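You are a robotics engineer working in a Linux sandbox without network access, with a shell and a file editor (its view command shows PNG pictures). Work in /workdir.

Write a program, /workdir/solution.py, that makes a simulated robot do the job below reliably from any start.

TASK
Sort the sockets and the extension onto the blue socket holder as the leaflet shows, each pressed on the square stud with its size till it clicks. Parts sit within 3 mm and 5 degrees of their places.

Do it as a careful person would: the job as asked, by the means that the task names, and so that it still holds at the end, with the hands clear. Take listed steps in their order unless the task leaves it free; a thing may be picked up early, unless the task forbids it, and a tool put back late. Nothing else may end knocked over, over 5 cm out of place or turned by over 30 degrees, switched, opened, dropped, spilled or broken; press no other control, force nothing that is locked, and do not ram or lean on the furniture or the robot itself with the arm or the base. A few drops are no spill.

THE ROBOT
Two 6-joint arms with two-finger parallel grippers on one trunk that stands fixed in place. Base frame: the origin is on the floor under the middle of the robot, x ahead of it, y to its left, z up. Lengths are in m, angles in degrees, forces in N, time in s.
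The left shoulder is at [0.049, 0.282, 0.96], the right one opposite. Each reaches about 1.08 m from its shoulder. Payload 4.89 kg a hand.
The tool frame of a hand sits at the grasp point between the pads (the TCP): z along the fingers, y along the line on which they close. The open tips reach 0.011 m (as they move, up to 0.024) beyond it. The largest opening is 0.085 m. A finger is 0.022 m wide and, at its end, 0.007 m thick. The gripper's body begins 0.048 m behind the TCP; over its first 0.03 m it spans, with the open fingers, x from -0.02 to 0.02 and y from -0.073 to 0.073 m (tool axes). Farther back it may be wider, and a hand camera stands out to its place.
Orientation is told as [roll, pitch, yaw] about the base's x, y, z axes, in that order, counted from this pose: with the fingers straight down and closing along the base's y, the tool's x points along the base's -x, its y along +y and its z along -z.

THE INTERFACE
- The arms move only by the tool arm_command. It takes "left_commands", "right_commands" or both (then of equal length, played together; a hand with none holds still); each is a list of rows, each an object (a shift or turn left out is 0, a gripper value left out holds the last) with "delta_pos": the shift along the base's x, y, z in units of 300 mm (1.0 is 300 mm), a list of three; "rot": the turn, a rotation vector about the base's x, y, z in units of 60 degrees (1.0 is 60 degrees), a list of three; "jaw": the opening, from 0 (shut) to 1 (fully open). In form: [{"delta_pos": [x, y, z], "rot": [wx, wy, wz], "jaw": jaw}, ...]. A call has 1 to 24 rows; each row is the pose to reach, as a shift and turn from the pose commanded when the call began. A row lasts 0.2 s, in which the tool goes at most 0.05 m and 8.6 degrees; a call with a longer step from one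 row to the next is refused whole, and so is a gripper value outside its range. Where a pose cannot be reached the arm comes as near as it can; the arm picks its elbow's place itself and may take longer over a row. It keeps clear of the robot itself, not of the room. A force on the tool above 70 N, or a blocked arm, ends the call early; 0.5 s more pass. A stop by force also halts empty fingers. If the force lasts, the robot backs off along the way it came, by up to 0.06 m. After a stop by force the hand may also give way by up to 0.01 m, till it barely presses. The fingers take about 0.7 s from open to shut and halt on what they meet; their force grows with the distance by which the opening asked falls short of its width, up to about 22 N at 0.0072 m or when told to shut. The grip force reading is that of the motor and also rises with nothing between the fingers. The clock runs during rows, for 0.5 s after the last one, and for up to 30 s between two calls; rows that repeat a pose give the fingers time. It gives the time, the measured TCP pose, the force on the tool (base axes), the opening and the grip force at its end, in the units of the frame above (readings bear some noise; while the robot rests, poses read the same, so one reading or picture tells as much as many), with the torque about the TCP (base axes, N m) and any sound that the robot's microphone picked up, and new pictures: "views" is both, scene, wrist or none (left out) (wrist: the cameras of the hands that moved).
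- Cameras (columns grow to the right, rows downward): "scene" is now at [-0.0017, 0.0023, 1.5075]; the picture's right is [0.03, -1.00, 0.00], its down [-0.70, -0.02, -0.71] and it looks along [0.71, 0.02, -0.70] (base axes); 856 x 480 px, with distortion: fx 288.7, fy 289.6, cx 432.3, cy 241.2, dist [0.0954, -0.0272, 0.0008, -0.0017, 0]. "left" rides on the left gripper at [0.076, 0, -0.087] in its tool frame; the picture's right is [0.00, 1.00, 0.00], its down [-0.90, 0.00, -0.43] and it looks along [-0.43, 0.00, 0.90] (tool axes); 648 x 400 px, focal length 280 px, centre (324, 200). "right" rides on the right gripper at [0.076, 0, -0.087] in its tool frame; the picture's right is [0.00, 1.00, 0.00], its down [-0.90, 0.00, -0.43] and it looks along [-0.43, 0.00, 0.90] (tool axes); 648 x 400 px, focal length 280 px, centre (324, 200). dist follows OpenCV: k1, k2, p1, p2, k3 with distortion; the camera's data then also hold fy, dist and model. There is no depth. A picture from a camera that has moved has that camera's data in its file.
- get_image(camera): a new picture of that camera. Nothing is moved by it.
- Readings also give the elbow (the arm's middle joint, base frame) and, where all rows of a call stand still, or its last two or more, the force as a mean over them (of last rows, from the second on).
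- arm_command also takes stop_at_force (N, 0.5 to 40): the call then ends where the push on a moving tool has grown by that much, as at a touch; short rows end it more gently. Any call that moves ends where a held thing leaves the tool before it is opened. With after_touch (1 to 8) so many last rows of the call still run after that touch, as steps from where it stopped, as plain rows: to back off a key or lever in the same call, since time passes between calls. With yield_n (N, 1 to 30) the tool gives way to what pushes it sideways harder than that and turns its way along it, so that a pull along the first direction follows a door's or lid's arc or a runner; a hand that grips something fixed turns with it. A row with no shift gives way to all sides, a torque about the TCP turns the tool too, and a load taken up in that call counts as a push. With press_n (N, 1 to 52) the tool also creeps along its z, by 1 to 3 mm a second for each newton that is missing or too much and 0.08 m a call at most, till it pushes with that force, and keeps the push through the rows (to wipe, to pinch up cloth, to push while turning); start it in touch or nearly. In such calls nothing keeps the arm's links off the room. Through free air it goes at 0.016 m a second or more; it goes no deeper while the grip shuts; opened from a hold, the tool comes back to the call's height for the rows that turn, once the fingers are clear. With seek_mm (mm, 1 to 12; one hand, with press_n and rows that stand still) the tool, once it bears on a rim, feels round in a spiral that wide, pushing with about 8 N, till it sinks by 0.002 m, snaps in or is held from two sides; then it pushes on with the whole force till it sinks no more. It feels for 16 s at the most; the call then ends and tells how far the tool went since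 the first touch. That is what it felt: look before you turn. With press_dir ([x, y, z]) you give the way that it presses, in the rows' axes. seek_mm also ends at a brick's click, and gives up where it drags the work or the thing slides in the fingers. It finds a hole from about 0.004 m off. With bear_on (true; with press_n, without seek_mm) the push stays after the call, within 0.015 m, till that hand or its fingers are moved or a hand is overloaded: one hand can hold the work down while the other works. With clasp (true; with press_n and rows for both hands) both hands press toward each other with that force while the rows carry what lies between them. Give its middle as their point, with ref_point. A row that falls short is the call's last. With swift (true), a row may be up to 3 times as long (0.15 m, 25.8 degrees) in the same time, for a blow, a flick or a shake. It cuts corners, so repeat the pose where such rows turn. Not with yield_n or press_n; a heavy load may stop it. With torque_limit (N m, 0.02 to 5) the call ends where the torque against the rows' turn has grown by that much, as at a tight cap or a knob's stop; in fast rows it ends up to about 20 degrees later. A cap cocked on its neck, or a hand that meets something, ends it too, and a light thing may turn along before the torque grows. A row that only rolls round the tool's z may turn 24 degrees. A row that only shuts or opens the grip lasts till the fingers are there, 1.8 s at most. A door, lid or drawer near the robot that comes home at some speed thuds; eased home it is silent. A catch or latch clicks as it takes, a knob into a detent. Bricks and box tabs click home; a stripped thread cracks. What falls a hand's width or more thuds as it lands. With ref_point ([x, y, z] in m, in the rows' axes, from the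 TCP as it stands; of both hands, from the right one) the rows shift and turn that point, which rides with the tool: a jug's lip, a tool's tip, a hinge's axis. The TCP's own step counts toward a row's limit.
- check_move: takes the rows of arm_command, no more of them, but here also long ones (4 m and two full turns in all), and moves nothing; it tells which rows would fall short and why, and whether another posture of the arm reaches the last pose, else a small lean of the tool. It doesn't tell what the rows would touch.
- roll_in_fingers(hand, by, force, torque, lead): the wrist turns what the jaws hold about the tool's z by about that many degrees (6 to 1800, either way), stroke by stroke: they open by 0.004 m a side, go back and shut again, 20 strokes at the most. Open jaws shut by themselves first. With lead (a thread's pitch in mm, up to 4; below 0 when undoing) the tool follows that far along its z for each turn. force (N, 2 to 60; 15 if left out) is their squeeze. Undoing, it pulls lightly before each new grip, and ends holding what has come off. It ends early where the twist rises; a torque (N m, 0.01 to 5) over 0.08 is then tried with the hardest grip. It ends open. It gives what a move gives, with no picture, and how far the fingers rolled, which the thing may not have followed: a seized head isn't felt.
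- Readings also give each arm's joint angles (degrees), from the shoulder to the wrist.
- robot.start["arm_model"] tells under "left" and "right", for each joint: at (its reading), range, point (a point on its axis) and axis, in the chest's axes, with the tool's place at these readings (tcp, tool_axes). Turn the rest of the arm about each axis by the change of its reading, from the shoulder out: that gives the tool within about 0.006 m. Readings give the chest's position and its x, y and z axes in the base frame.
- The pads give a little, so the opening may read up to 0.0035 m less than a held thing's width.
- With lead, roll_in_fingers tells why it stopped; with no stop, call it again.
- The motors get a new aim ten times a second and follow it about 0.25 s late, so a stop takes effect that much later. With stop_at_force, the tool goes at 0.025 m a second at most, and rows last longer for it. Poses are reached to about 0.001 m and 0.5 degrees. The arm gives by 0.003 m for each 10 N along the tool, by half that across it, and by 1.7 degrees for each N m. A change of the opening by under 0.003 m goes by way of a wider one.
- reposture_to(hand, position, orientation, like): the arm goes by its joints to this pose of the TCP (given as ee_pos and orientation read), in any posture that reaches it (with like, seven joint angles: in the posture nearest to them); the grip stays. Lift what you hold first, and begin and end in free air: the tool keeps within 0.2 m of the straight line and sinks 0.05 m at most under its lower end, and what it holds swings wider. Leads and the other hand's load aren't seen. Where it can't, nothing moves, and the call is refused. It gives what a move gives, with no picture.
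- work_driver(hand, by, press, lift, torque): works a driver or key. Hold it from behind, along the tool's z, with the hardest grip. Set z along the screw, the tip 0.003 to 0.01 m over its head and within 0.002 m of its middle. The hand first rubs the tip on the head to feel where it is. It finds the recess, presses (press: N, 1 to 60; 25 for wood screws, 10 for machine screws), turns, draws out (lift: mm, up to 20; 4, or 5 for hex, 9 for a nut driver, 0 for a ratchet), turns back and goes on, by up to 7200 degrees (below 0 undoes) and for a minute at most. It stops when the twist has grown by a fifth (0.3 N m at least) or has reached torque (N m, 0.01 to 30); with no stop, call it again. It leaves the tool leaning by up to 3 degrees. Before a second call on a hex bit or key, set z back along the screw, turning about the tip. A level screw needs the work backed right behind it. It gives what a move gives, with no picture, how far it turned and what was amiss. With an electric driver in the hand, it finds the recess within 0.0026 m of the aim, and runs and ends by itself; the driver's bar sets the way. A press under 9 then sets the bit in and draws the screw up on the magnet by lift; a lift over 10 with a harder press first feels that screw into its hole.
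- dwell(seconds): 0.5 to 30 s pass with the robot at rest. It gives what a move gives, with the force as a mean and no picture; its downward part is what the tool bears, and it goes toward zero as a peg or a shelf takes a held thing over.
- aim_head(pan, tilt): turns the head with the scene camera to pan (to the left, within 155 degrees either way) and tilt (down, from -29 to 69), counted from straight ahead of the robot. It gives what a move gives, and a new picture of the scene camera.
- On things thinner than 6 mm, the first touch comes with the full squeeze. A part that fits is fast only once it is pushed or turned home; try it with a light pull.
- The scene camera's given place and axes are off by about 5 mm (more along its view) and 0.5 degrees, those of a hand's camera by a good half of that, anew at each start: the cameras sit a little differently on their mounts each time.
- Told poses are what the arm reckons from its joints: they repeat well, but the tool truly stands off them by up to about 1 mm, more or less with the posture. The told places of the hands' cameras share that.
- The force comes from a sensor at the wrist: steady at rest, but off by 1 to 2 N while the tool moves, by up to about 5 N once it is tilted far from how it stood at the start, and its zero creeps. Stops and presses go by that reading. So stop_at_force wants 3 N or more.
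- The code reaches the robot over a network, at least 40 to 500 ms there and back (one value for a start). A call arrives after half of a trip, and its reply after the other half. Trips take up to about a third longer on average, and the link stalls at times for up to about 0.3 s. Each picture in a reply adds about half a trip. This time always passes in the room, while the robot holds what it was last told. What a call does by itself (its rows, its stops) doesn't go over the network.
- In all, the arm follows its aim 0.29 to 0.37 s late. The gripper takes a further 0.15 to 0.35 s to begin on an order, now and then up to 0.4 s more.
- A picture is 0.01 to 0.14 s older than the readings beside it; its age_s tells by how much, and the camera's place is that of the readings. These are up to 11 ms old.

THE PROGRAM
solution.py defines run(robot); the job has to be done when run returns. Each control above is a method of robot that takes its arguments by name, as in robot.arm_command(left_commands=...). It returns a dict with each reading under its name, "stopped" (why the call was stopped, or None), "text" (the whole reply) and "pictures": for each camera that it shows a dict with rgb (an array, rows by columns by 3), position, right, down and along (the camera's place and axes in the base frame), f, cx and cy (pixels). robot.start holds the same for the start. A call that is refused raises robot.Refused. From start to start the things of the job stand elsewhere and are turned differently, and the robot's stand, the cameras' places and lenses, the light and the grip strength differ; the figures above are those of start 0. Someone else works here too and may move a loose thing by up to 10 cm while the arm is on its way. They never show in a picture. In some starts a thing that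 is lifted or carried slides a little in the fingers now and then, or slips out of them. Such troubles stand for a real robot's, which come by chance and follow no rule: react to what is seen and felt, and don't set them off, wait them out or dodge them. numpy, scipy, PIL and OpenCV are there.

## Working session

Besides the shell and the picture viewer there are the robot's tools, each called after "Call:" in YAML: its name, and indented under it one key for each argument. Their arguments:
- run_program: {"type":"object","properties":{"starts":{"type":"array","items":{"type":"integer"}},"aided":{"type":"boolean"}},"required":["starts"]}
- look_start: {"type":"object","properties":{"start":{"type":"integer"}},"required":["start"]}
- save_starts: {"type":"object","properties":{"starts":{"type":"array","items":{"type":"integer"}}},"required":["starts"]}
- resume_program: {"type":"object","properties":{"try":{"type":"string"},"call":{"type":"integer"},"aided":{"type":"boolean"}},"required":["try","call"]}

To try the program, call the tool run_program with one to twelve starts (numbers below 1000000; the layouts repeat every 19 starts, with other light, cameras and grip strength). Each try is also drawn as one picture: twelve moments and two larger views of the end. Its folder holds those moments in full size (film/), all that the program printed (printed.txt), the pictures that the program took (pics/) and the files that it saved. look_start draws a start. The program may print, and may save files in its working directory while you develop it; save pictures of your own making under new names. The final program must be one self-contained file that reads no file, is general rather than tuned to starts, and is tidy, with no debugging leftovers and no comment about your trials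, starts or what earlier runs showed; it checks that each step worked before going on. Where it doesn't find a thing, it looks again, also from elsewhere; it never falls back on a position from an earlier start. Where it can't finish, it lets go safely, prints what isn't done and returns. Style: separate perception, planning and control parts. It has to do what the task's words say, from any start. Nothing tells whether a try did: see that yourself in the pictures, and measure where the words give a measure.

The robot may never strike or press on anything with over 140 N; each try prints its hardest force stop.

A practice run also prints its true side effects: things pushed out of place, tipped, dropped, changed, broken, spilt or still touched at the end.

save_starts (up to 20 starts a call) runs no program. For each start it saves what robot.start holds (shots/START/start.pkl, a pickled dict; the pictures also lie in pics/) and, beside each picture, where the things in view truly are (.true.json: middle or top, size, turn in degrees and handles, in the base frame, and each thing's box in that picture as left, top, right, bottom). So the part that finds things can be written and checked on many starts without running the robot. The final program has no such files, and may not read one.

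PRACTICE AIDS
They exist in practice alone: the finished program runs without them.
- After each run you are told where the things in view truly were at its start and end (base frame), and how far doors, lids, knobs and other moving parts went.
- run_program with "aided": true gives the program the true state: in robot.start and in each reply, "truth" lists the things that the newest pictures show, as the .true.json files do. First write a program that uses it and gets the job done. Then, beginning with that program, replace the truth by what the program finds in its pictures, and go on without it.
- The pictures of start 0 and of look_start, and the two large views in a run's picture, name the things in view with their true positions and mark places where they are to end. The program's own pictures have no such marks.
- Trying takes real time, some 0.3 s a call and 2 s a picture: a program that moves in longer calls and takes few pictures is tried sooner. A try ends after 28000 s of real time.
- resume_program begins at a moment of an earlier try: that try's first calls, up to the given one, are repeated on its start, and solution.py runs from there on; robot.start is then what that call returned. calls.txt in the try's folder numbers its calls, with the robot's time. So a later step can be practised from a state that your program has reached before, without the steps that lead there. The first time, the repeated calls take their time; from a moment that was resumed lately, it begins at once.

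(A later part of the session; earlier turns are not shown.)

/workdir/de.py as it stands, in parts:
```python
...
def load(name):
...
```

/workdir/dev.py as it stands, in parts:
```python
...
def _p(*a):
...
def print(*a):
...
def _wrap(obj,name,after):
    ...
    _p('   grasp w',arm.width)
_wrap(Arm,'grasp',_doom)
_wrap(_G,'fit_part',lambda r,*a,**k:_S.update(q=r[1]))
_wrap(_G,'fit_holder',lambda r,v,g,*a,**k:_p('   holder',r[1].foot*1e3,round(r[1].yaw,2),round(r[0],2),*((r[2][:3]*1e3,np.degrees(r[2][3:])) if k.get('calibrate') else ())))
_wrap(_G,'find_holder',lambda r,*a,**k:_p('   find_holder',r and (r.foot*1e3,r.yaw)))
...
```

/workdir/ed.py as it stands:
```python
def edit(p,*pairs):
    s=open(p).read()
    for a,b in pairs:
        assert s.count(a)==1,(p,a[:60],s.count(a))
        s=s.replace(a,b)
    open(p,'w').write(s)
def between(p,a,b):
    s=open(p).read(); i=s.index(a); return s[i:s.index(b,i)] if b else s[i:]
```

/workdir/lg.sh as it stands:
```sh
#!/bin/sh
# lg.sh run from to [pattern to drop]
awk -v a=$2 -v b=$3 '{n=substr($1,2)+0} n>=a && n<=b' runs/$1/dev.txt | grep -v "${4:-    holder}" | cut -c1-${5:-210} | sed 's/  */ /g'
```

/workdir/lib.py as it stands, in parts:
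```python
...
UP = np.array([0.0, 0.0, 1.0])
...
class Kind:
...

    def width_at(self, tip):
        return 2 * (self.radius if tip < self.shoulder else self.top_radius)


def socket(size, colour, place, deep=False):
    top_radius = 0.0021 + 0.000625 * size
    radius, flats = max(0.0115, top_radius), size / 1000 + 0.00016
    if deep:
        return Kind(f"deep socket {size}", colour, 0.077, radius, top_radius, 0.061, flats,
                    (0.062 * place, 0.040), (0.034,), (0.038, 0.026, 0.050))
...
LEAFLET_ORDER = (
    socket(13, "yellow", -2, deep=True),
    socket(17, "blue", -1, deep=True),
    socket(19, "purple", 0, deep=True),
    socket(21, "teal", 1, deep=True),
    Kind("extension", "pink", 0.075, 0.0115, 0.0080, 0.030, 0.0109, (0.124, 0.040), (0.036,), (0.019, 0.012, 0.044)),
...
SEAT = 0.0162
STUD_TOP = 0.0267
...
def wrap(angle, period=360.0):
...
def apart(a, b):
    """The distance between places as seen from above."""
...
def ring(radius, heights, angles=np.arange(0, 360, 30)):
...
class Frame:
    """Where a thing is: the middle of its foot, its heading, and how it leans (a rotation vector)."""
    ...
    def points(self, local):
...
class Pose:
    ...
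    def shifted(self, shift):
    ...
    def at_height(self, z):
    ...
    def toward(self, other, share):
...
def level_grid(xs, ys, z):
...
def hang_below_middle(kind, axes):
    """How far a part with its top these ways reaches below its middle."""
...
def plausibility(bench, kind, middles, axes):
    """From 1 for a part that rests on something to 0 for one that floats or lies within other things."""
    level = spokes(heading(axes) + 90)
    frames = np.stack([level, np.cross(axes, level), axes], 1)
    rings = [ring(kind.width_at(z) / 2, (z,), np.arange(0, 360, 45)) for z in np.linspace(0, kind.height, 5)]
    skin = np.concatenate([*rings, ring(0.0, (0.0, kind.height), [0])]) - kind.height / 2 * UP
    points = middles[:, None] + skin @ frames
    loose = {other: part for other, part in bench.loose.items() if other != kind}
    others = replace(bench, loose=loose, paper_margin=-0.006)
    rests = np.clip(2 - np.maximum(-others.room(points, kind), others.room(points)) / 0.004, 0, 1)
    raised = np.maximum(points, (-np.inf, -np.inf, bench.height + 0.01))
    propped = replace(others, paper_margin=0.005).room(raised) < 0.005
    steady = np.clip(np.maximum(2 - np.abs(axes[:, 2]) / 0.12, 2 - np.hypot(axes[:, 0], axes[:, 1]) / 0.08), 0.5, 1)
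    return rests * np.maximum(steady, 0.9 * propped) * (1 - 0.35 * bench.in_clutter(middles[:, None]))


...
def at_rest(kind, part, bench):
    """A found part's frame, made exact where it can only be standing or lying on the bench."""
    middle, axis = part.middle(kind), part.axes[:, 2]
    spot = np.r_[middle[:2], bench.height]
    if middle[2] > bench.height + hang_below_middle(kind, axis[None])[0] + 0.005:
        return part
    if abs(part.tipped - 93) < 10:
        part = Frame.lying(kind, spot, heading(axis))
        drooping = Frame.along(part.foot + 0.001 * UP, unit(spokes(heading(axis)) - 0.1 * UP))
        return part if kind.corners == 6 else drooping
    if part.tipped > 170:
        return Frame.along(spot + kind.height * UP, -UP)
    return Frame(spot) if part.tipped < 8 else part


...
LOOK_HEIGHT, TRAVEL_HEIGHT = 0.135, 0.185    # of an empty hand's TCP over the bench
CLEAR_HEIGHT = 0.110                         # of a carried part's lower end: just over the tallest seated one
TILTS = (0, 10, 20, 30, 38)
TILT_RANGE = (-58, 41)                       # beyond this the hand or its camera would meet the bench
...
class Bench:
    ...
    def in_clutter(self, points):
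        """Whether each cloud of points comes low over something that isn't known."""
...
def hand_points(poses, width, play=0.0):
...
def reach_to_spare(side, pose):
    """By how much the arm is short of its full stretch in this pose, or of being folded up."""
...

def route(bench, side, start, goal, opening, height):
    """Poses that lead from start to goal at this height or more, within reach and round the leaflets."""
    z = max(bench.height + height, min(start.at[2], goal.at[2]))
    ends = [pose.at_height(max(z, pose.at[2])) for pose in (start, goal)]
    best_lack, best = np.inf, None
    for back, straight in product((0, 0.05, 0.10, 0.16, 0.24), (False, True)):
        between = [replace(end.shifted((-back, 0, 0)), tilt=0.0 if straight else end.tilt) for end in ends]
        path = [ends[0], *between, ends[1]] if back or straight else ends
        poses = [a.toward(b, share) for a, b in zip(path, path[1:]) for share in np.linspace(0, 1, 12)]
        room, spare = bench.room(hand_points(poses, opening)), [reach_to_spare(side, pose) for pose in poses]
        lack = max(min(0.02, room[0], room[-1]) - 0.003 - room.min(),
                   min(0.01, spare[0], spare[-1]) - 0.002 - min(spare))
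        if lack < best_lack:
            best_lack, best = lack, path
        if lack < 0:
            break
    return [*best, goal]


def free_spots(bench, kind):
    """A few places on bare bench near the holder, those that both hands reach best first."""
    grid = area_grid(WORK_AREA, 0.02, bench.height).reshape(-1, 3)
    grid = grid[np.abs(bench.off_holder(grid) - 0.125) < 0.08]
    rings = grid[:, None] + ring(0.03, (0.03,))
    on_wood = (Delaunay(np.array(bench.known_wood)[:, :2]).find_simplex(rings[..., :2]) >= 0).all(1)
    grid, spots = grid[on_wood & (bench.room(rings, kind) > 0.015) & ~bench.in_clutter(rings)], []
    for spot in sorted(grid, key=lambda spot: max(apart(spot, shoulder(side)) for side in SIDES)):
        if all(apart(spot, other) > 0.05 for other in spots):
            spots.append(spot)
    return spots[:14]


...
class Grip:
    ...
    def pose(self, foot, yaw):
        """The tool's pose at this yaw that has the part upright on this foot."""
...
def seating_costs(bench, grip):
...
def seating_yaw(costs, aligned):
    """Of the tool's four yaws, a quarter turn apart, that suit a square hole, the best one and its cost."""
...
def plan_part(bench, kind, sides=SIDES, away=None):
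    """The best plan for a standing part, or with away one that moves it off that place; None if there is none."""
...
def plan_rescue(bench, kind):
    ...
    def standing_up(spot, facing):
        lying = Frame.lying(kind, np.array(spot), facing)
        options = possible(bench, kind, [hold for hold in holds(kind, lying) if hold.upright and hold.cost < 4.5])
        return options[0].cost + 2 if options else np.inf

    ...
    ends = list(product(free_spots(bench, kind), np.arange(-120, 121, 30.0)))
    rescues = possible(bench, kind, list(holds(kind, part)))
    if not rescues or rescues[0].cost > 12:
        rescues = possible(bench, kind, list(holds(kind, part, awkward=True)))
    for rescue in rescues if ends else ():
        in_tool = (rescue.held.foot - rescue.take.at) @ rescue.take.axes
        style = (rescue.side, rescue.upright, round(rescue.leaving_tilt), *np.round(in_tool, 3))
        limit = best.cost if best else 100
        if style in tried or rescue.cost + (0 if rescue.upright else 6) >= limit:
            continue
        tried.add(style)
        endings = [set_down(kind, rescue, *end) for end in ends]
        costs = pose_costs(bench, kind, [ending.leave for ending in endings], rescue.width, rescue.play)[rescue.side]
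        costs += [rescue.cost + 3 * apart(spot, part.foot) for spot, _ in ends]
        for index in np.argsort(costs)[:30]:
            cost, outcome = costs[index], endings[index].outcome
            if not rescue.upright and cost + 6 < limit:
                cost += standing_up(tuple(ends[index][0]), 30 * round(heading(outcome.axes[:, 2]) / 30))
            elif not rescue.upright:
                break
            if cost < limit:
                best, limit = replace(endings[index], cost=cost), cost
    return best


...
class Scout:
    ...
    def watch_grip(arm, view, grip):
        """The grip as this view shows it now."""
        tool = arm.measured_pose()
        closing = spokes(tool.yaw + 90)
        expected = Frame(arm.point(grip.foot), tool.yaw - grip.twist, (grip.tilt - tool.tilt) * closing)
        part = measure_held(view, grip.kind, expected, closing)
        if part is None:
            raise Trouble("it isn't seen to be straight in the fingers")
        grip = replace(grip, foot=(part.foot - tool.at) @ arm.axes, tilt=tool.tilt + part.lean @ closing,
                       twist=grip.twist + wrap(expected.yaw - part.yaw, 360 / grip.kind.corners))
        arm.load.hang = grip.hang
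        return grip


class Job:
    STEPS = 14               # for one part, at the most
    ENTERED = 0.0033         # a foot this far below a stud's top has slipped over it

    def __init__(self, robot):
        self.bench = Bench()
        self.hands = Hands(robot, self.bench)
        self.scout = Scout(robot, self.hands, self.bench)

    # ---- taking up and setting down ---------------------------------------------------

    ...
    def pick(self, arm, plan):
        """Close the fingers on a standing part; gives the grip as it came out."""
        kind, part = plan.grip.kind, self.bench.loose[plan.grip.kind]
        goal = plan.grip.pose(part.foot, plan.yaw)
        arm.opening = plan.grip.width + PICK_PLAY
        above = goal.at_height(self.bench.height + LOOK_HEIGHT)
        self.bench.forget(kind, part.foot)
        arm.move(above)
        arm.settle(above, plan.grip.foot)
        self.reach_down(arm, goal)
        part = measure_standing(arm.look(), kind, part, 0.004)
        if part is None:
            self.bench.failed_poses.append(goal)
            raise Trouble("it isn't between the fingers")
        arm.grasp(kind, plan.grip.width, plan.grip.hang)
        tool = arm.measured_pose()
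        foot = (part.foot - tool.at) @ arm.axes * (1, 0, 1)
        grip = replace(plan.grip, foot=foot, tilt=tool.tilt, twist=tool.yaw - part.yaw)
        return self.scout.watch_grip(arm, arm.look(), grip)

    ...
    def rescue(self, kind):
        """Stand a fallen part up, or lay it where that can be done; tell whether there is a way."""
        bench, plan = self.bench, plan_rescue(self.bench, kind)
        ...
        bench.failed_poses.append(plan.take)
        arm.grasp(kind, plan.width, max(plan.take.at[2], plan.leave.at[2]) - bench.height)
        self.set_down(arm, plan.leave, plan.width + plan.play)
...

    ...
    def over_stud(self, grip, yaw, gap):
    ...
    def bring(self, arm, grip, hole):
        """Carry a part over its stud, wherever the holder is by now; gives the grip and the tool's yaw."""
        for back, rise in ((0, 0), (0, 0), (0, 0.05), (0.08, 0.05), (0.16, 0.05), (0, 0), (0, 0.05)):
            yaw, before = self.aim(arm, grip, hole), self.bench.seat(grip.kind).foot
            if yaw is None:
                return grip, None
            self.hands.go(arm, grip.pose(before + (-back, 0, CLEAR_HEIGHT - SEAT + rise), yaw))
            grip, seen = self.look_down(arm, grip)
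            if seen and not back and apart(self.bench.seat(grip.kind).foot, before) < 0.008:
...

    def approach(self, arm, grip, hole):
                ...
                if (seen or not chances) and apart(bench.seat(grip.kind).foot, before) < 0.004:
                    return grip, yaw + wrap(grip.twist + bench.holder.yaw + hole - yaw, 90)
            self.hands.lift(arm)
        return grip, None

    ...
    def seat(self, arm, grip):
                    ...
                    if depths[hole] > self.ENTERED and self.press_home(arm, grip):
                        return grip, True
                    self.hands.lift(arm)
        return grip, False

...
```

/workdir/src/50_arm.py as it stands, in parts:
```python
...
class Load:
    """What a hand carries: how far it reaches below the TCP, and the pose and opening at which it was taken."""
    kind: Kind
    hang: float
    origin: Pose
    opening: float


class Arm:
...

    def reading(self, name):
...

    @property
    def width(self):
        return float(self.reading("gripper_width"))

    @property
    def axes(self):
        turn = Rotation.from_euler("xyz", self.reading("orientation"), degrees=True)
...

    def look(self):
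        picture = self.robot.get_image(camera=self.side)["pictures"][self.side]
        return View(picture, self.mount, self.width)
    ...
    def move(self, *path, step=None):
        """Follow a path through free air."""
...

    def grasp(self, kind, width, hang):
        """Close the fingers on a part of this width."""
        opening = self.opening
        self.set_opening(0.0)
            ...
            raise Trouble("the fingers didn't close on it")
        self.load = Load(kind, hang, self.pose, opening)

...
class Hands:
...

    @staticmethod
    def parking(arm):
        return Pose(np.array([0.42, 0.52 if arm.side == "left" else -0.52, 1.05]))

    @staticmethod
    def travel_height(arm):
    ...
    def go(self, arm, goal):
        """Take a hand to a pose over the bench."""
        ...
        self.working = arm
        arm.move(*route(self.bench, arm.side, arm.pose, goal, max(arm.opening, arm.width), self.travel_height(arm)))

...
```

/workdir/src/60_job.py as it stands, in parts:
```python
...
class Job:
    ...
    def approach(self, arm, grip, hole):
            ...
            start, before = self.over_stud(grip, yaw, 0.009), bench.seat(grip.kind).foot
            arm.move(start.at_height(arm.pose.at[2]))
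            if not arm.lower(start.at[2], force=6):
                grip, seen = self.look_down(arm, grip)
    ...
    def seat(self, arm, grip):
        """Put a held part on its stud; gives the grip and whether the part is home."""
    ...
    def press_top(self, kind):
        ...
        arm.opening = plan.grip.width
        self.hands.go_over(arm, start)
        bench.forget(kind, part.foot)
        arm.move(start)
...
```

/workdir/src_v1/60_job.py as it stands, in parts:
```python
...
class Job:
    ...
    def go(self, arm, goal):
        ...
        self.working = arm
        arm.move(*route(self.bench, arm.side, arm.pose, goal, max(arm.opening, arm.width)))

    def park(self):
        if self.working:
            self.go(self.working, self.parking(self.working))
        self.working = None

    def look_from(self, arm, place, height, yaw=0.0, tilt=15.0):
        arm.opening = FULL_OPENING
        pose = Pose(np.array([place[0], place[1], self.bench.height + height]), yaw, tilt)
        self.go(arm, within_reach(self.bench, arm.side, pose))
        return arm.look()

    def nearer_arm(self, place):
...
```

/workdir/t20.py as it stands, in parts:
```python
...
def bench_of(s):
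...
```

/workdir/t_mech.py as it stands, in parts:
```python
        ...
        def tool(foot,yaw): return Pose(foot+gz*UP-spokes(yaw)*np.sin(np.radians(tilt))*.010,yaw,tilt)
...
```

```bash
cd /workdir && cat > t38.py <<'E'
import pickle,re,sys,glob,numpy as np
out=[]
for run in sorted(sum([glob.glob(f'runs/{p}_*') for p in sys.argv[1:]],[])):
    L=open(run+'/dev.txt').read().split('\n'); C=pickle.load(open(run+'/calls.pkl','rb'))
    for i,l in enumerate(L):
        m=re.match(r'\[(\d+)\] !! (.*): it (slipped|isn.t seen to be)',l)
        if not m or any('FAULT' in x for x in L[i-3:i]): continue
        nf=sum('FAULT' in x for x in L[:i]); c=int(m[1])-nf
        g=int([re.match(r'\[(\d+)\]',x)[1] for x in L[:i] if 'grasp w' in x][-1])-nf
        n,k,o=[x for x in C[:c] if x[0]=='arm_command'][-1]
        rows=[v for a,v in k.items() if 'commands' in a][0]
        print(run[-2:],m[2],m[3],'calls after grasp',c-g,'rows',len(rows),(o['stopped'] or '')[:18],'heard',o.get('heard'),'| next',[x[2].get('heard') for x in C[c:c+2]])
E
python t38.py 018 019; grep -h "    holder" runs/019_*/dev.txt | awk '{print $NF}' | sort -n | awk '{a[NR]=$1} END{print NR, a[int(NR*.02)],a[int(NR*.05)],a[int(NR*.1)],a[int(NR*.5)]}'
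```

```text
52 socket 12 slipped calls after grasp 8 rows 5 stopped in row 5 ( heard None | next [None, None]
52 socket 22 slipped calls after grasp 2 rows 12 stopped in row 9 ( heard None | next [None, None]
53 socket 10 slipped calls after grasp 10 rows 6  heard None | next [None, None]
53 socket 14 slipped calls after grasp 2 rows 20 stopped in row 15  heard thud, thud | next [None, None]
53 socket 17 slipped calls after grasp 2 rows 21 stopped in row 10  heard None | next [None, None]
54 socket 12 slipped calls after grasp 2 rows 19 stopped in row 16  heard thud | next [None, None]
56 deep socket 19 slipped calls after grasp 18 rows 6  heard None | next [None, None]
56 socket 19 slipped calls after grasp 2 rows 20 stopped in row 19  heard thud | next [None, None]
56 socket 19 slipped calls after grasp 1 rows 20 stopped in row 20  heard thud | next ['thud, thud, thud, thud', 'thud, thud']
57 extension slipped calls after grasp 2 rows 17 stopped in row 8 ( heard None | next [None, None]
57 socket 19 slipped calls after grasp 4 rows 13 stopped in row 9 ( heard thud | next [None, None]
58 socket 17 slipped calls after grasp 2 rows 17 stopped in row 9 ( heard None | next [None, None]
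60 deep socket 17 isn't seen to be calls after grasp 8 rows 1  heard None | next [None, None]
60 deep socket 17 slipped calls after grasp 2 rows 17 stopped in row 8 ( heard None | next [None, None]
65 deep socket 19 slipped calls after grasp 2 rows 20 stopped in row 9 ( heard None | next [None, None]
65 deep socket 21 isn't seen to be calls after grasp 3 rows 21  heard None | next [None, None]
1278 0.56 0.64 0.73 0.84
```

```bash
cd /workdir && rm -rf src_v3 && cp -r src src_v3 && cp lib.py lib_v3.py && cat t20.py && python - <<'E'
from ed import *
edit('src/10_things.py',
('''    def width_at(self, tip):
        return 2 * (self.radius if tip < self.shoulder else self.top_radius)
''','''    def width_at(self, tip):
        return 2 * (self.radius if tip < self.shoulder else self.top_radius)

    @property
    def skin(self):
        """Points on its surface, from the middle of its foot."""
        rings = [ring(self.width_at(z) / 2, (z,), np.arange(0, 360, 45)) for z in np.linspace(0, self.height, 5)]
        return np.concatenate([*rings, ring(0.0, (0.0, self.height), [0])])
'''))
edit('src/35_fallen.py',
(between('src/35_fallen.py','    rings = [ring(kind.width_at','    loose = {other'),'''    points = middles[:, None] + (kind.skin - kind.height / 2 * UP) @ frames
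'''))
p='src/40_plan.py'
edit(p,
('''CLEAR_HEIGHT = 0.110                         # of a carried part's lower end: just over the tallest seated one
''','''LOW_HEIGHTS = (0.025, 0.045, 0.070)          # of a carried part's lower end: over the bench, the studs, the short row
CLEAR_HEIGHT = 0.110                         # and over everything
'''),
(between(p,'def route(','def free_spots'),'''def poses_along(path, count):
    return [a.toward(b, share) for a, b in zip(path, path[1:]) for share in np.linspace(0, 1, count)]


def lack_of_reach(side, poses):
    spare = [reach_to_spare(side, pose) for pose in poses]
    return min(0.01, spare[0], spare[-1]) - 0.002 - min(spare)


def route(bench, side, start, goal, opening, height=TRAVEL_HEIGHT):
    """Poses that lead from start to goal at this height or more, within reach and round the leaflets."""
    z = max(bench.height + height, min(start.at[2], goal.at[2]))
    ends = [pose.at_height(max(z, pose.at[2])) for pose in (start, goal)]
    best_lack, best = np.inf, None
    for back, straight in product((0, 0.05, 0.10, 0.16, 0.24), (False, True)):
        between = [replace(end.shifted((-back, 0, 0)), tilt=0.0 if straight else end.tilt) for end in ends]
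        path = [ends[0], *between, ends[1]] if back or straight else ends
        poses = poses_along(path, 12)
        room = bench.room(hand_points(poses, opening))
        lack = max(min(0.02, room[0], room[-1]) - 0.003 - room.min(), lack_of_reach(side, poses))
        if lack < best_lack:
            best_lack, best = lack, path
        if lack < 0:
            break
    return [*best, goal]


def low_route(bench, side, start, goal, opening, load):
    """The shortest path with one bend on which the hand and its load (points in the tool frame) have room."""
    middle, span = start.toward(goal, 0.5), apart(start.at, goal.at)
    steps = 0.025 * np.arange(-(span // 0.05) - 4, span // 0.05 + 5)
    shifts = level_grid(steps, steps, 0.0).reshape(-1, 3)
    detours = apart(middle.at + shifts, start.at) + apart(middle.at + shifts, goal.at) - span
    order = np.argsort(detours + 0.05 * np.linalg.norm(shifts, axis=1))
    shifts, shares = shifts[order[detours[order] < 0.6 * span + 0.01]], np.linspace(0, 1, 20)
    straight = np.array([pose.at + load @ pose.axes.T for pose in poses_along([start, middle, goal], len(shares))])
    bent = (straight + shifts[:, None, None] * np.r_[shares, shares[::-1]][:, None, None]).reshape(len(shifts), -1, 3)
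    for shift in shifts[(bench.room(bent) > 0.014) & ~bench.in_clutter(bent)][:30]:
        path = [start, middle.shifted(shift), goal]
        poses = poses_along(path, len(shares))
        hand = hand_points(poses, opening)
        if bench.room(hand).min() > 0.008 and not bench.in_clutter(hand).any() and lack_of_reach(side, poses) < 0:
            return path
    return None


def carrying_route(bench, side, start, goal, opening, load):
    """Poses that take a load to over goal, as low as the things on the way allow so that it can't fall far."""
    hang = -min((load @ pose.axes[2]).min() for pose in poses_along([start, goal], 7))
    for height in (*LOW_HEIGHTS, CLEAR_HEIGHT):
        ends = [pose.at_height(max(pose.at[2], bench.height + height + hang)) for pose in (start, goal)]
        path = height < CLEAR_HEIGHT and low_route(bench, side, *ends, opening, load)
        if path:
            return path
    return route(bench, side, *ends, opening, CLEAR_HEIGHT + hang) if ends[0].at[2] <= start.at[2] \\
        else [ends[0], *route(bench, side, *ends, opening, CLEAR_HEIGHT + hang)]


'''.replace('''    for height in (*LOW_HEIGHTS, CLEAR_HEIGHT):
        ends = [pose.at_height(max(pose.at[2], bench.height + height + hang)) for pose in (start, goal)]
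        path = height < CLEAR_HEIGHT and low_route(bench, side, *ends, opening, load)
        if path:
            return path
    return route(bench, side, *ends, opening, CLEAR_HEIGHT + hang) if ends[0].at[2] <= start.at[2] \\
        else [ends[0], *route(bench, side, *ends, opening, CLEAR_HEIGHT + hang)]
''','''
    def ends(height):
        return [pose.at_height(max(pose.at[2], bench.height + height + hang)) for pose in (start, goal)]

    paths = (low_route(bench, side, *ends(height), opening, load) for height in LOW_HEIGHTS)
    return next(filter(None, paths), None) or route(bench, side, *ends(CLEAR_HEIGHT), opening, CLEAR_HEIGHT + hang)
''')),
('''    @property
    def hang(self):
        """How far the foot is below the TCP."""
        return self.pose(np.zeros(3), 0.0).at[2]

''',''),
('return options[0].cost + 2 if options else np.inf','return options[0].cost + 7 if options else np.inf'),
('rescue.cost + (0 if rescue.upright else 6) >= limit','rescue.cost + (0 if rescue.upright else 11) >= limit'),
('if not rescue.upright and cost + 6 < limit:','if not rescue.upright and cost + 11 < limit:'))
edit('src/35_fallen.py',
('''    if middle[2] > bench.height + hang_below_middle(kind, axis[None])[0] + 0.005:
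        return part
''','''    if middle[2] > bench.height + hang_below_middle(kind, axis[None])[0] + 0.005:
        return Frame(middle - kind.height / 2 * UP, part.yaw) if part.tipped < 2 else part
'''),
('"""A found part\'s frame, made exact where it can only be standing or lying on the bench."""','"""A found part\'s frame, made exact where it can only be standing upright or lying on the bench."""'))
edit('src/50_arm.py',
('''    """What a hand carries: how far it reaches below the TCP, and the pose and opening at which it was taken."""
    kind: Kind
    hang: float
''','''    """What a hand carries: points on it (tool frame), and the pose and opening at which it was taken."""
    kind: Kind
    points: np.ndarray
'''),
('''    def look(self):
''','''    def in_tool(self, points):
        return (points - self.reading("ee_pos")) @ self.axes

    def look(self):
'''),
('''    def grasp(self, kind, width, hang):
        """Close the fingers on a part of this width."""
''','''    def grasp(self, kind, part, width):
        """Close the fingers on a part where it has this width."""
'''),
('self.load = Load(kind, hang, self.pose, opening)','self.load = Load(kind, self.in_tool(part.points(kind.skin)), self.pose, opening)'),
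('''    @staticmethod
    def travel_height(arm):
        return CLEAR_HEIGHT + arm.load.hang if arm.load else TRAVEL_HEIGHT

''',''),
(between('src/50_arm.py','        arm.move(*route(self.bench','    def park'+'(self)'),'''        arm.move(*route(self.bench, arm.side, arm.pose, goal, max(arm.opening, arm.width)))

    def go_over(self, arm, goal):
        """Take a hand, with its load if it has one, to over a pose."""
        if arm.load:
            arm.move(*carrying_route(self.bench, arm.side, arm.pose, goal, arm.width, arm.load.points))
        else:
            self.go(arm, goal.at_height(self.bench.height + TRAVEL_HEIGHT))

    def lift(self, arm):
        arm.move(arm.pose.at_height(max(arm.pose.at[2], self.bench.height + TRAVEL_HEIGHT)), step=arm.LOADED_STEP)

'''))
edit('src/60_job.py',
('foot=(part.foot - tool.at) @ arm.axes, tilt','foot=arm.in_tool(part.foot), tilt'),
('        arm.load.hang = grip.hang\n','        arm.load.points = arm.in_tool(part.points(grip.kind.skin))\n'),
('arm.grasp(kind, plan.grip.width, plan.grip.hang)','arm.grasp(kind, part, plan.grip.width)'),
('        foot = (part.foot - tool.at) @ arm.axes * (1, 0, 1)\n        grip = replace(plan.grip, foot=foot,','        grip = replace(plan.grip, foot=arm.in_tool(part.foot) * (1, 0, 1),'),
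('arm.grasp(kind, plan.width, max(plan.take.at[2], plan.leave.at[2]) - bench.height)','arm.grasp(kind, plan.held, plan.width)'),
('''        for back, rise in ((0, 0), (0, 0), (0, 0.05), (0.08, 0.05), (0.16, 0.05), (0, 0), (0, 0.05)):
''','''        for back, gap in ((0, 0.018), (0, 0.04), (0, 0.08), (0, 0.13), (0.08, 0.13), (0.16, 0.13), (0, 0.08), (0, 0.13)):
'''.replace('((0, 0.018), (0, 0.04), (0, 0.08), (0, 0.13), (0.08, 0.13), (0.16, 0.13), (0, 0.08), (0, 0.13))','self.LOOKS_FROM')),
('''            self.hands.go(arm, grip.pose(before + (-back, 0, CLEAR_HEIGHT - SEAT + rise), yaw))
''','''            self.hands.go_over(arm, self.over_stud(grip, yaw, gap).shifted((-back, 0, 0)))
'''),
('''    ENTERED = 0.0033 ''','''    # From how far before its stud and how high over it a hand with a part looks for the holder, in turn.
    LOOKS_FROM = ((0, 0.018), (0, 0.04), (0, 0.08), (0, 0.13), (0.08, 0.13), (0.16, 0.13), (0, 0.08), (0, 0.13))
    ENTERED = 0.0033 '''),
('''                    return grip, yaw + wrap(grip.twist + bench.holder.yaw + hole - yaw, 90)
            self.hands.lift(arm)
''','''                    return grip, yaw + wrap(grip.twist + bench.holder.yaw + hole - yaw, 90)
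'''),
('''                        return grip, True
                    self.hands.lift(arm)
''','''                        return grip, True
'''))
E
./mk.sh; python lint.py
```

```text
from lib import *
from ds import *
import time,sys
np.set_printoptions(precision=2,suppress=True,linewidth=200)
def bench_of(s):
    P,H=layout(s); d=pickle.load(open(f'shots/{s}/start.pkl','rb'))
    lf=find_leaflets(View(d['pictures']['scene']),.74)
    b=Bench(Frame(np.array([*H[:2],.74]),H[2]),lf,np.zeros((80,130),bool),{k:Frame(np.array([*P[k.name][:2],.74]),P[k.name][2]) for k in LEAFLET_ORDER})
    b.known_wood=[p.foot for p in b.loose.values()]+list(b.holder.points(rectangle_edges((0,0),HOLDER_SIZE,0,.02)[0]))
    return b
if __name__=='__main__':
  for s in range(19):
    b=bench_of(s); t0=time.time(); out=[]; n=len(free_spots(b,LEAFLET_ORDER[0]))
    for k in LEAFLET_ORDER:
        for i in range(3):
            p=plan_part(b,k)
            if p is None: out.append('NONE'); break
            out.append('%s%s%d:%.0f'%('>' if p.spot is not None else '',p.side[0],p.grip.tilt,p.cost))
            if p.spot is None: break
            b.loose[k]=Frame(p.spot,b.loose[k].yaw+p.spot_yaw-p.yaw)
        del b.loose[k]; b.seated.append(k)
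    print(s,n,' '.join(out),round(time.time()-t0),flush=True)
```

```bash
cd /workdir && python - <<'E'
from ed import *
edit('src/60_job.py',('''            arm.move(start.at_height(arm.pose.at[2]))
''','''            self.hands.go_over(arm, start)
'''))
E
./mk.sh; cat > t39.py <<'E'
from t20 import *
from multiprocessing import Pool
def one(s):
    b=bench_of(s); out=[]; T=[]; H=[]; H2=[]
    for k in LEAFLET_ORDER:
        for i in range(3):
            p=plan_part(b,k); part=b.loose.pop(k); g=p.grip; start=g.pose(part.foot,p.yaw); load=(part.points(k.skin)-start.at)@start.axes
            if p.spot is None:
                C=seating_costs(b,g)[p.side]; ys=[seating_yaw(C,p.yaw+b.holder.yaw-part.yaw+h) for h in k.holes]; ys=[y for y,c in ys if c<100]
                goals=[g.pose(b.seat(k).foot+(STUD_TOP-SEAT+0.018)*UP,y) for y in ys]
            else: goals=[g.pose(p.spot,p.spot_yaw)]
            for j,goal in enumerate(goals):
                t0=time.time(); path=carrying_route(b,p.side,start,goal,g.width,load); T.append(time.time()-t0)
                h=round(1e3*max((q.at+q.axes@g.foot)[2]-b.height for q in path)); (H2 if j else H).append(h)
                if not j: out.append(str(h))
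                start=goal.shifted(-0.018*UP)
            if p.spot is None: break
            b.loose[k]=Frame(p.spot,part.yaw+p.spot_yaw-p.yaw)
        b.seated.append(k)
    return ' '.join(out),T,H,H2
if __name__=='__main__':
    R=Pool(2).map(one,range(19))
    from collections import Counter
    for r in R[:8]: print(r[0])
    print('carry',sorted(Counter(sum((r[2] for r in R),[])).items()),'turn',sorted(Counter(sum((r[3] for r in R),[])).items()),'time',np.percentile(sum((r[1] for r in R),[]),[50,90,100]))
E
time python t39.py
```

```text
45 45 45 45 45 70 70 110 70 110 45 45
45 45 45 45 45 45 70 110 70 70 25 45 45
45 45 45 45 45 45 70 70 70 70 45 45
45 45 45 45 45 45 45 45 70 45 25 45 45
45 45 45 45 45 45 45 70 70 70 70 45
45 45 45 45 45 45 70 45 70 45 45 45
45 45 45 45 70 45 70 45 70 45 70 110
45 45 45 45 45 45 70 70 70 70 45 45
carry [(25, 4), (45, 164), (70, 53), (110, 11)] turn [(45, 234), (70, 184)] time [0.06 0.59 4.16]
real	4m44.520s
user	7m56.751s
sys	0m33.972s
```

```bash
cd /workdir && python - <<'E'
from ed import *
edit('src/40_plan.py',('''LOW_HEIGHTS = (0.025, 0.045, 0.070)          # of a carried part's lower end: over the bench, the studs, the short row
CLEAR_HEIGHT = 0.110                         # and over everything
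''','''LOW_HEIGHTS = (0.025, 0.045, 0.056, 0.070)   # of a carried part's lower end, where nothing tall is on the way
CLEAR_HEIGHT = 0.110                         # the same, just over the tallest seated part
'''))
edit('dev.py',("_wrap(Arm,'grasp',_doom)\n","_wrap(Arm,'grasp',_doom)\n_wrap(_G,'carrying_route',lambda r,b,side,s,g,o,load:_p('   route h',round(1e3*max((p.at+load@p.axes.T)[:,2].min()-b.height for p in r)),'len',round(1e3*sum(apart(p.at,q.at) for p,q in zip(r,r[1:])))))\n"))
E
./mk.sh; python lint.py
```

```text
(no output)
```

Call:
run_program:
  starts: [52,53,56,57,60,65]

```text
start 52: the program ran to its end; ended at 1480 s after 610 calls; force stops 0; side effects: none; picture: runs/020_start52/film.png
truly, at the start (base frame, m): socket holder middle [0.749, -0.077, 0.753], turned -90.0 degrees; banded short socket middle [0.687, -0.277, 0.759], turned 93.0 degrees; banded short socket middle [0.778, 0.198, 0.759], turned 144.0 degrees; banded short socket middle [0.761, -0.321, 0.759], turned -123.0 degrees; banded short socket middle [0.8, 0.123, 0.759], turned 75.0 degrees; banded short socket middle [0.85, -0.105, 0.759], turned -74.0 degrees; banded short socket middle [0.601, 0.04, 0.759], turned 42.0 degrees; banded short socket middle [0.624, -0.044, 0.759], turned -30.0 degrees; banded deep socket middle [0.655, 0.182, 0.778], turned -167.0 degrees; banded deep socket middle [0.704, -0.353, 0.778], turned -174.0 degrees; banded deep socket middle [0.903, 0.249, 0.778], turned -112.0 degrees; banded deep socket middle [0.924, -0.329, 0.778], turned -7.0 degrees; banded short extension middle [0.771, 0.265, 0.777], turned -80.0 degrees; maxi fuse middle [0.666, -0.53, 0.765], turned -90.0 degrees; maxi fuse middle [0.712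, -0.53, 0.765], turned -90.0 degrees; maxi fuse middle [0.758, -0.53, 0.765], turned -90.0 degrees
truly, at the end (base frame, m): socket holder middle [0.743, -0.075, 0.753], turned -92.0 degrees; banded short socket middle [0.722, 0.058, 0.775], turned 87.0 degrees; banded short socket middle [0.721, 0.014, 0.775], turned 89.0 degrees; banded short socket middle [0.72, -0.03, 0.775], turned -93.0 degrees; banded short socket middle [0.718, -0.074, 0.775], turned 89.0 degrees; banded short socket middle [0.717, -0.118, 0.775], turned -90.0 degrees; banded short socket middle [0.716, -0.162, 0.775], turned 89.0 degrees; banded short socket middle [0.714, -0.206, 0.775], turned -92.0 degrees; banded deep socket middle [0.787, 0.048, 0.795], turned 178.0 degrees; banded deep socket middle [0.785, -0.014, 0.794], turned 177.0 degrees; banded deep socket middle [0.783, -0.076, 0.794], turned 179.0 degrees; banded deep socket middle [0.781, -0.138, 0.794], turned 178.0 degrees; banded short extension middle [0.78, -0.2, 0.794], turned -91.0 degrees; maxi fuse middle [0.666, -0.53, 0.765], turned -90.0 degrees; clear panel lid middle [0.612, -0.73, 0.77], turned -90.0 degrees; maxi fuse middle [0.712, -0.53, 0.765], turned -90.0 degrees
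[250] deep socket 21: it isn't seen to be straight in the fingers
[610] All parts are on their studs.
snaps 12 tries 22 seeks 0 slides 1 faults 0 lay up up real 1692

start 53: the program ran to its end; ended at 944 s after 465 calls; force stops 0; side effects: none; picture: runs/020_start53/film.png
truly, at the start (base frame, m): socket holder middle [0.666, 0.009, 0.753], turned -175.0 degrees; banded short socket middle [0.537, -0.146, 0.759], turned 11.0 degrees; banded short socket middle [0.725, 0.275, 0.759], turned -12.0 degrees; banded short socket middle [0.694, 0.118, 0.759], turned 98.0 degrees; banded short socket middle [0.528, 0.228, 0.759], turned -177.0 degrees; banded short socket middle [0.713, -0.258, 0.759], turned 147.0 degrees; banded short socket middle [0.635, 0.172, 0.759], turned -44.0 degrees; banded short socket middle [0.699, -0.113, 0.759], turned 116.0 degrees; banded deep socket middle [0.712, 0.351, 0.778], turned -40.0 degrees; banded deep socket middle [0.801, -0.133, 0.778], turned 29.0 degrees; banded deep socket middle [0.767, 0.495, 0.778], turned -8.0 degrees; banded deep socket middle [0.748, 0.201, 0.778], turned -78.0 degrees; banded short extension middle [0.777, 0.147, 0.777], turned -166.0 degrees; maxi fuse middle [0.662, -0.38, 0.765], turned -90.0 degrees; maxi fuse middle [0.616, -0.38, 0.765], turned -90.0 degrees; maxi fuse middle [0.708, -0.38, 0.765], turned -90.0 degrees
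truly, at the end (base frame, m): socket holder middle [0.667, 0.009, 0.753], turned -175.0 degrees; banded short socket middle [0.796, 0.045, 0.775], turned 94.0 degrees; banded short socket middle [0.752, 0.042, 0.775], turned 95.0 degrees; banded short socket middle [0.709, 0.038, 0.775], turned 5.0 degrees; banded short socket middle [0.665, 0.034, 0.775], turned -85.0 degrees; banded short socket middle [0.621, 0.031, 0.775], turned -175.0 degrees; banded short socket middle [0.577, 0.027, 0.775], turned -85.0 degrees; banded short socket middle [0.533, 0.023, 0.775], turned -177.0 degrees; banded deep socket middle [0.794, -0.02, 0.794], turned 5.0 degrees; banded deep socket middle [0.732, -0.025, 0.794], turned 5.0 degrees; banded deep socket middle [0.67, -0.031, 0.795], turned 5.0 degrees; banded deep socket middle [0.608, -0.036, 0.794], turned -85.0 degrees; banded short extension middle [0.546, -0.041, 0.794], turned -175.0 degrees; clear panel lid middle [0.562, -0.58, 0.77], turned -90.0 degrees; maxi fuse middle [0.616, -0.38, 0.765], turned -90.0 degrees; maxi fuse middle [0.662, -0.38, 0.765], turned -90.0 degrees
[385] socket 22: the fingers didn't close on it
[401] socket 22: the fingers didn't close on it
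[465] All parts are on their studs.
snaps 12 tries 26 seeks 1 slides 1 faults 0 real 1218

start 56: the program ran to its end; ended at 1407 s after 627 calls; force stops 0; side effects: none; picture: runs/020_start56/film.png
truly, at the start (base frame, m): socket holder middle [0.755, 0.077, 0.753], turned -86.0 degrees; banded short socket middle [0.631, 0.151, 0.759], turned -179.0 degrees; banded short socket middle [0.631, 0.384, 0.759], turned -1.0 degrees; banded short socket middle [0.812, -0.154, 0.759], turned 51.0 degrees; banded short socket middle [0.596, 0.028, 0.759], turned -169.0 degrees; banded short socket middle [0.606, -0.214, 0.759], turned 152.0 degrees; banded short socket middle [0.579, 0.236, 0.759], turned 178.0 degrees; banded short socket middle [0.628, -0.051, 0.759], turned -137.0 degrees; banded deep socket middle [0.636, 0.242, 0.778], turned 89.0 degrees; banded deep socket middle [0.744, -0.173, 0.778], turned -37.0 degrees; banded deep socket middle [0.983, 0.319, 0.778], turned 70.0 degrees; banded deep socket middle [0.872, -0.016, 0.778], turned -143.0 degrees; banded short extension middle [0.632, 0.432, 0.777], turned 22.0 degrees; maxi fuse middle [0.712, -0.43, 0.765], turned -90.0 degrees; maxi fuse middle [0.758, -0.43, 0.765], turned -90.0 degrees; maxi fuse middle [0.666, -0.43, 0.765], turned -90.0 degrees
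truly, at the end (base frame, m): socket holder middle [0.827, 0.088, 0.753], turned -101.0 degrees; banded short socket middle [0.827, 0.222, 0.775], turned 170.0 degrees; banded short socket middle [0.819, 0.179, 0.775], turned -11.0 degrees; banded short socket middle [0.81, 0.136, 0.775], turned 80.0 degrees; banded short socket middle [0.803, 0.093, 0.775], turned 170.0 degrees; banded short socket middle [0.795, 0.049, 0.775], turned 79.0 degrees; banded short socket middle [0.786, 0.006, 0.775], turned 169.0 degrees; banded short socket middle [0.778, -0.037, 0.775], turned -101.0 degrees; banded deep socket middle [0.889, 0.203, 0.794], turned 79.0 degrees; banded deep socket middle [0.878, 0.142, 0.794], turned -100.0 degrees; banded deep socket middle [0.866, 0.081, 0.794], turned -10.0 degrees; banded deep socket middle [0.855, 0.02, 0.794], turned -100.0 degrees; banded short extension middle [0.844, -0.041, 0.794], turned -11.0 degrees; clear panel lid middle [0.612, -0.63, 0.77], turned -90.0 degrees; maxi fuse middle [0.666, -0.43, 0.765], turned -90.0 degrees; maxi fuse middle [0.712, -0.43, 0.765], turned -90.0 degrees
[116] deep socket 19: it isn't seen to be straight in the fingers
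[211] deep socket 19: it isn't seen to be straight in the fingers
[337] deep socket 19: it isn't to be seen on the bench
[343] deep socket 21: it isn't where it was
[627] All parts are on their studs.
snaps 11 tries 20 seeks 0 slides 0 faults 0 up top real 1634

start 57: the program ran to its end; ended at 1705 s after 781 calls; force stops 0; side effects: none; picture: runs/020_start57/film.png
truly, at the start (base frame, m): socket holder middle [0.81, 0.116, 0.753], turned 174.0 degrees; banded short socket middle [0.74, -0.195, 0.759], turned -131.0 degrees; banded short socket middle [0.903, 0.399, 0.759], turned 26.0 degrees; banded short socket middle [0.769, -0.113, 0.759], turned 163.0 degrees; banded short socket middle [0.666, 0.29, 0.759], turned -152.0 degrees; banded short socket middle [0.87, -0.023, 0.759], turned -122.0 degrees; banded short socket middle [0.694, 0.338, 0.759], turned -178.0 degrees; banded short socket middle [0.759, -0.306, 0.759], turned 89.0 degrees; banded deep socket middle [0.922, 0.326, 0.778], turned 28.0 degrees; banded deep socket middle [0.812, -0.279, 0.778], turned 81.0 degrees; banded deep socket middle [0.849, 0.352, 0.778], turned -108.0 degrees; banded deep socket middle [0.783, -0.001, 0.778], turned -19.0 degrees; banded short extension middle [0.753, 0.282, 0.777], turned 82.0 degrees
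truly, at the end (base frame, m): socket holder middle [0.81, 0.115, 0.753], turned 174.0 degrees; banded short socket middle [0.944, 0.127, 0.775], turned -93.0 degrees; banded short socket middle [0.9, 0.131, 0.775], turned 85.0 degrees; banded short socket middle [0.856, 0.136, 0.775], turned -95.0 degrees; banded short socket middle [0.812, 0.14, 0.775], turned -96.0 degrees; banded short socket middle [0.769, 0.144, 0.775], turned -5.0 degrees; banded short socket middle [0.725, 0.149, 0.775], turned 175.0 degrees; banded short socket middle [0.681, 0.153, 0.775], turned 83.0 degrees; banded deep socket middle [0.929, 0.063, 0.794], turned -6.0 degrees; banded deep socket middle [0.867, 0.069, 0.794], turned 85.0 degrees; banded deep socket middle [0.806, 0.075, 0.794], turned -96.0 degrees; banded deep socket middle [0.744, 0.081, 0.794], turned -6.0 degrees; banded short extension middle [0.682, 0.088, 0.794], turned 84.0 degrees; clear panel lid middle [0.712, -0.63, 0.77], turned -90.0 degrees
[456] socket 22: it didn't go on its stud
[466] socket 22: the fingers didn't close on it
[541] socket 22: it didn't go on its stud
[551] socket 22: the fingers didn't close on it
[567] socket 22: the fingers didn't close on it
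[583] socket 22: the fingers didn't close on it
[713] socket 22: it isn't to be seen on the bench
[750] socket 22: the fingers didn't close on it
[781] All parts are on their studs.
snaps 12 tries 37 seeks 7 slides 3 faults 0 real 2304

start 60: the program ran to its end; ended at 1128 s after 547 calls; force stops 0; side effects: none; picture: runs/020_start60/film.png
truly, at the start (base frame, m): socket holder middle [0.775, -0.044, 0.753], turned -91.0 degrees; banded short socket middle [0.665, -0.253, 0.759], turned -17.0 degrees; banded short socket middle [0.637, 0.054, 0.759], turned -94.0 degrees; banded short socket middle [0.715, -0.304, 0.759], turned 16.0 degrees; banded short socket middle [0.641, 0.208, 0.759], turned -37.0 degrees; banded short socket middle [0.935, -0.281, 0.759], turned 136.0 degrees; banded short socket middle [0.841, 0.244, 0.759], turned -180.0 degrees; banded short socket middle [0.644, -0.156, 0.759], turned -108.0 degrees; banded deep socket middle [0.738, 0.182, 0.778], turned 28.0 degrees; banded deep socket middle [0.801, -0.288, 0.778], turned -32.0 degrees; banded deep socket middle [0.911, -0.063, 0.778], turned 51.0 degrees; banded deep socket middle [1.037, -0.275, 0.778], turned -154.0 degrees; banded short extension middle [0.933, 0.127, 0.777], turned -50.0 degrees; maxi fuse middle [0.716, -0.53, 0.765], turned -90.0 degrees; maxi fuse middle [0.762, -0.53, 0.765], turned -90.0 degrees; maxi fuse middle [0.808, -0.53, 0.765], turned -90.0 degrees
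truly, at the end (base frame, m): socket holder middle [0.776, -0.044, 0.753], turned -91.0 degrees; banded short socket middle [0.754, 0.089, 0.775], turned -2.0 degrees; banded short socket middle [0.753, 0.045, 0.775], turned -91.0 degrees; banded short socket middle [0.752, 0.001, 0.775], turned 88.0 degrees; banded short socket middle [0.751, -0.043, 0.775], turned -2.0 degrees; banded short socket middle [0.75, -0.087, 0.775], turned 88.0 degrees; banded short socket middle [0.749, -0.131, 0.775], turned -92.0 degrees; banded short socket middle [0.748, -0.175, 0.775], turned 179.0 degrees; banded deep socket middle [0.818, 0.079, 0.794], turned -1.0 degrees; banded deep socket middle [0.817, 0.017, 0.794], turned -2.0 degrees; banded deep socket middle [0.816, -0.044, 0.795], turned 88.0 degrees; banded deep socket middle [0.814, -0.107, 0.794], turned -93.0 degrees; banded short extension middle [0.813, -0.169, 0.794], turned -91.0 degrees; maxi fuse middle [0.716, -0.53, 0.765], turned -90.0 degrees; clear panel lid middle [0.662, -0.73, 0.77], turned -90.0 degrees; maxi fuse middle [0.762, -0.53, 0.765], turned -90.0 degrees
[188] deep socket 21: it isn't seen to be straight in the fingers
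[272] deep socket 21: it isn't seen on its stud
[547] All parts are on their studs.
snaps 12 tries 32 seeks 1 slides 8 faults 0 top real 1454

start 65: the program ran to its end; ended at 1076 s after 463 calls; force stops 0; side effects: none; picture: runs/020_start65/film.png
truly, at the start (base frame, m): socket holder middle [0.647, -0.042, 0.753], turned -128.0 degrees; banded short socket middle [0.569, -0.313, 0.759], turned 145.0 degrees; banded short socket middle [0.837, 0.03, 0.759], turned -4.0 degrees; banded short socket middle [0.658, -0.317, 0.759], turned -43.0 degrees; banded short socket middle [0.697, 0.279, 0.759], turned 159.0 degrees; banded short socket middle [0.783, -0.243, 0.759], turned 32.0 degrees; banded short socket middle [0.777, 0.318, 0.759], turned 90.0 degrees; banded short socket middle [0.716, -0.244, 0.759], turned -147.0 degrees; banded deep socket middle [0.833, 0.183, 0.778], turned -82.0 degrees; banded deep socket middle [0.84, -0.179, 0.778], turned -93.0 degrees; banded deep socket middle [0.686, 0.209, 0.778], turned -170.0 degrees; banded deep socket middle [0.838, -0.345, 0.778], turned -78.0 degrees; banded short extension middle [0.872, 0.291, 0.777], turned 26.0 degrees; maxi fuse middle [0.662, -0.53, 0.765], turned -90.0 degrees; maxi fuse middle [0.708, -0.53, 0.765], turned -90.0 degrees; maxi fuse middle [0.616, -0.53, 0.765], turned -90.0 degrees
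truly, at the end (base frame, m): socket holder middle [0.648, -0.042, 0.753], turned -128.0 degrees; banded short socket middle [0.709, 0.077, 0.775], turned 142.0 degrees; banded short socket middle [0.682, 0.043, 0.775], turned -38.0 degrees; banded short socket middle [0.655, 0.008, 0.775], turned -37.0 degrees; banded short socket middle [0.628, -0.027, 0.775], turned 142.0 degrees; banded short socket middle [0.601, -0.062, 0.775], turned -37.0 degrees; banded short socket middle [0.574, -0.097, 0.775], turned 52.0 degrees; banded short socket middle [0.547, -0.131, 0.775], turned -128.0 degrees; banded deep socket middle [0.755, 0.031, 0.794], turned -128.0 degrees; banded deep socket middle [0.717, -0.018, 0.794], turned -38.0 degrees; banded deep socket middle [0.679, -0.067, 0.794], turned -128.0 degrees; banded deep socket middle [0.641, -0.116, 0.794], turned -38.0 degrees; banded short extension middle [0.603, -0.165, 0.794], turned 52.0 degrees; maxi fuse middle [0.616, -0.53, 0.765], turned -90.0 degrees; maxi fuse middle [0.662, -0.53, 0.765], turned -90.0 degrees; clear panel lid middle [0.562, -0.73, 0.77], turned -90.0 degrees
[463] All parts are on their studs.
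snaps 12 tries 26 seeks 0 slides 5 faults 0 real 1336
```

```bash
cd /workdir && ./lg.sh 020_start56 84 260 "likely\|standing" 150 | head -90
```

```text
[85] holder [754.2 76.8 740.8] -85.44 0.71
[85] holder [754.2 76.8 740.8] -85.45 0.73
[85] holder [754.2 76.8 740.8] -85.46 0.72
[87] deep socket 19 plan left tilt 20 yaw 10.0 foot [15. 0. 55.3] cost 3.8 spot None at [982.3 318.5 740.1]
[93] grasp w 0.0277
[94] grip [14.9 0. 54.7] 20.1 -0.1 q 0.83 w 0.0277 
[94] route h 45 len 299
[96] grip [14.7 -0.3 55.2] 20.3 -0.2 q 0.79 w 0.0277 
[96] holder [754.2 76.4 740.5] -85.49 0.68
[96] holder [754.2 76.4 740.5] -85.5 0.68
[96] holder [754.2 76.4 740.5] -85.51 0.71
[96] route h 45 len 0
[99] grip [13.9 0.1 54.9] 20.2 0.1 q 0.75 w 0.0277 
[99] holder [754.5 76.1 740.4] -85.56 0.7
[99] holder [754.5 76.1 740.4] -85.56 0.69
[99] holder [754.5 76.1 740.4] -85.56 0.69
[102] TRY -85.5 depth 0.9 off [-0. 0.2]
[102] route h 45 len 12
[105] grip [16.2 0.4 55.3] 20.3 1.1 q 0.78 w 0.0277 
[105] holder [754.5 76.2 740.5] -85.44 0.9
[105] route h 45 len 2
[108] grip [16.5 0.5 54.9] 20.3 1.1 q 0.81 w 0.0277 
[108] holder [754.4 76.3 740.4] -85.45 0.91
[111] TRY 65.6 depth -1.1 off [-0.1 0.3]
[111] route h 45 len 2
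[113] grip [16.7 0.6 55.1] 20.4 1.0 q 0.72 w 0.0277 
[113] holder [754.7 76.6 740.3] -85.43 0.95
[113] route h 45 len 0
[116] !! deep socket 19: it isn't seen to be straight in the fingers
[116] route h 45 len 305
[117] STOP stopped in row 1 (left hand): the held thing left the tool; the commanded pose is now the measured one
[124] IDENTIFY deep socket 19 at [982.3 318.5 740.1] -> 0.12 (([1006.2, 258. , 754.3]), 'tip', 90, 'hd', 83)
[138] holder [754.8 76.6 740.3] -85.39 0.96
[138] IDENTIFY deep socket 19 at [802.2 244. 780.1] -> 0.19 (([829.6, 161.5, 754.3]), 'tip', 90, 'hd', 98)
[145] IDENTIFY deep socket 19 at [1122.1 500.5 761.3] -> 0.18 (([1058.8, 593.8, 754.3]), 'tip', 90, 'hd', -79)
[177] holder [754.4 76.5 740.5] -85.41 0.99
[177] IDENTIFY deep socket 19 at [812.3 90. 796.3] -> 0.65 (([794.3, 79.8, 764.2]), 'tip', 31, 'hd', 32)
[177] RESCUE ('left', (3.1), 'w', 0.02795, (0.012), 'take', ([814.9, 92.8, 821.9]), 32, 0, 'leave', ([860.7, 90. , 802.5]), (0.0), 31, np.True_)
[181] grasp w 0.0277
[181] route h 49 len 46
[184] touch_down True -0.2
[192] IDENTIFY deep socket 19 at [870. 90. 779.] -> 0.73 (([871.2, 90.4, 740.5]), 'tip', 0, 'hd', 0)
[194] deep socket 19 plan left tilt 0 yaw 10.0 foot [ 0. 0. 58.] cost 2.5 spot None at [871.3 90.5 740. ]
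[200] grasp w 0.0277
[201] grip [ 0.1 -0.1 57.5] 0.1 9.0 q 0.85 w 0.0277 
[201] route h 45 len 101
[203] grip [-0.2 -0.4 57.3] 0.3 8.9 q 0.88 w 0.0277 
[203] holder [754.4 76.5 740.5] -85.45 0.8
[203] holder [754.4 76.5 740.5] -85.46 0.8
[203] holder [754.4 76.5 740.5] -85.46 0.79
[203] route h 45 len 1
[206] grip [-0.5 -0.7 57.3] 0.2 8.8 q 0.82 w 0.0277 
[206] holder [754.2 76.3 740.6] -85.46 0.81
[206] holder [754.2 76.3 740.6] -85.45 0.81
[206] holder [754.2 76.3 740.6] -85.46 0.81
[208] TRY -76.6 depth 0.4 off [-0.1 0.1]
[208] route h 45 len 2
[211] !! deep socket 19: it isn't seen to be straight in the fingers
[211] route h 45 len 102
[213] touch_down True 37.7
[221] IDENTIFY deep socket 19 at [871.3 90.5 740. ] -> 0.1 (([873.9, 83. , 740.6]), 'tip', 0, 'hd', 0)
[235] IDENTIFY deep socket 19 at [874.7 83.7 782.7] -> 0.1 (([876.2, 83.9, 740.6]), 'tip', 0, 'hd', 0)
[242] IDENTIFY deep socket 19 at [874.7 83.6 782.6] -> 0.1 (([872.5, 84.5, 740.6]), 'tip', 0, 'hd', 0)
```

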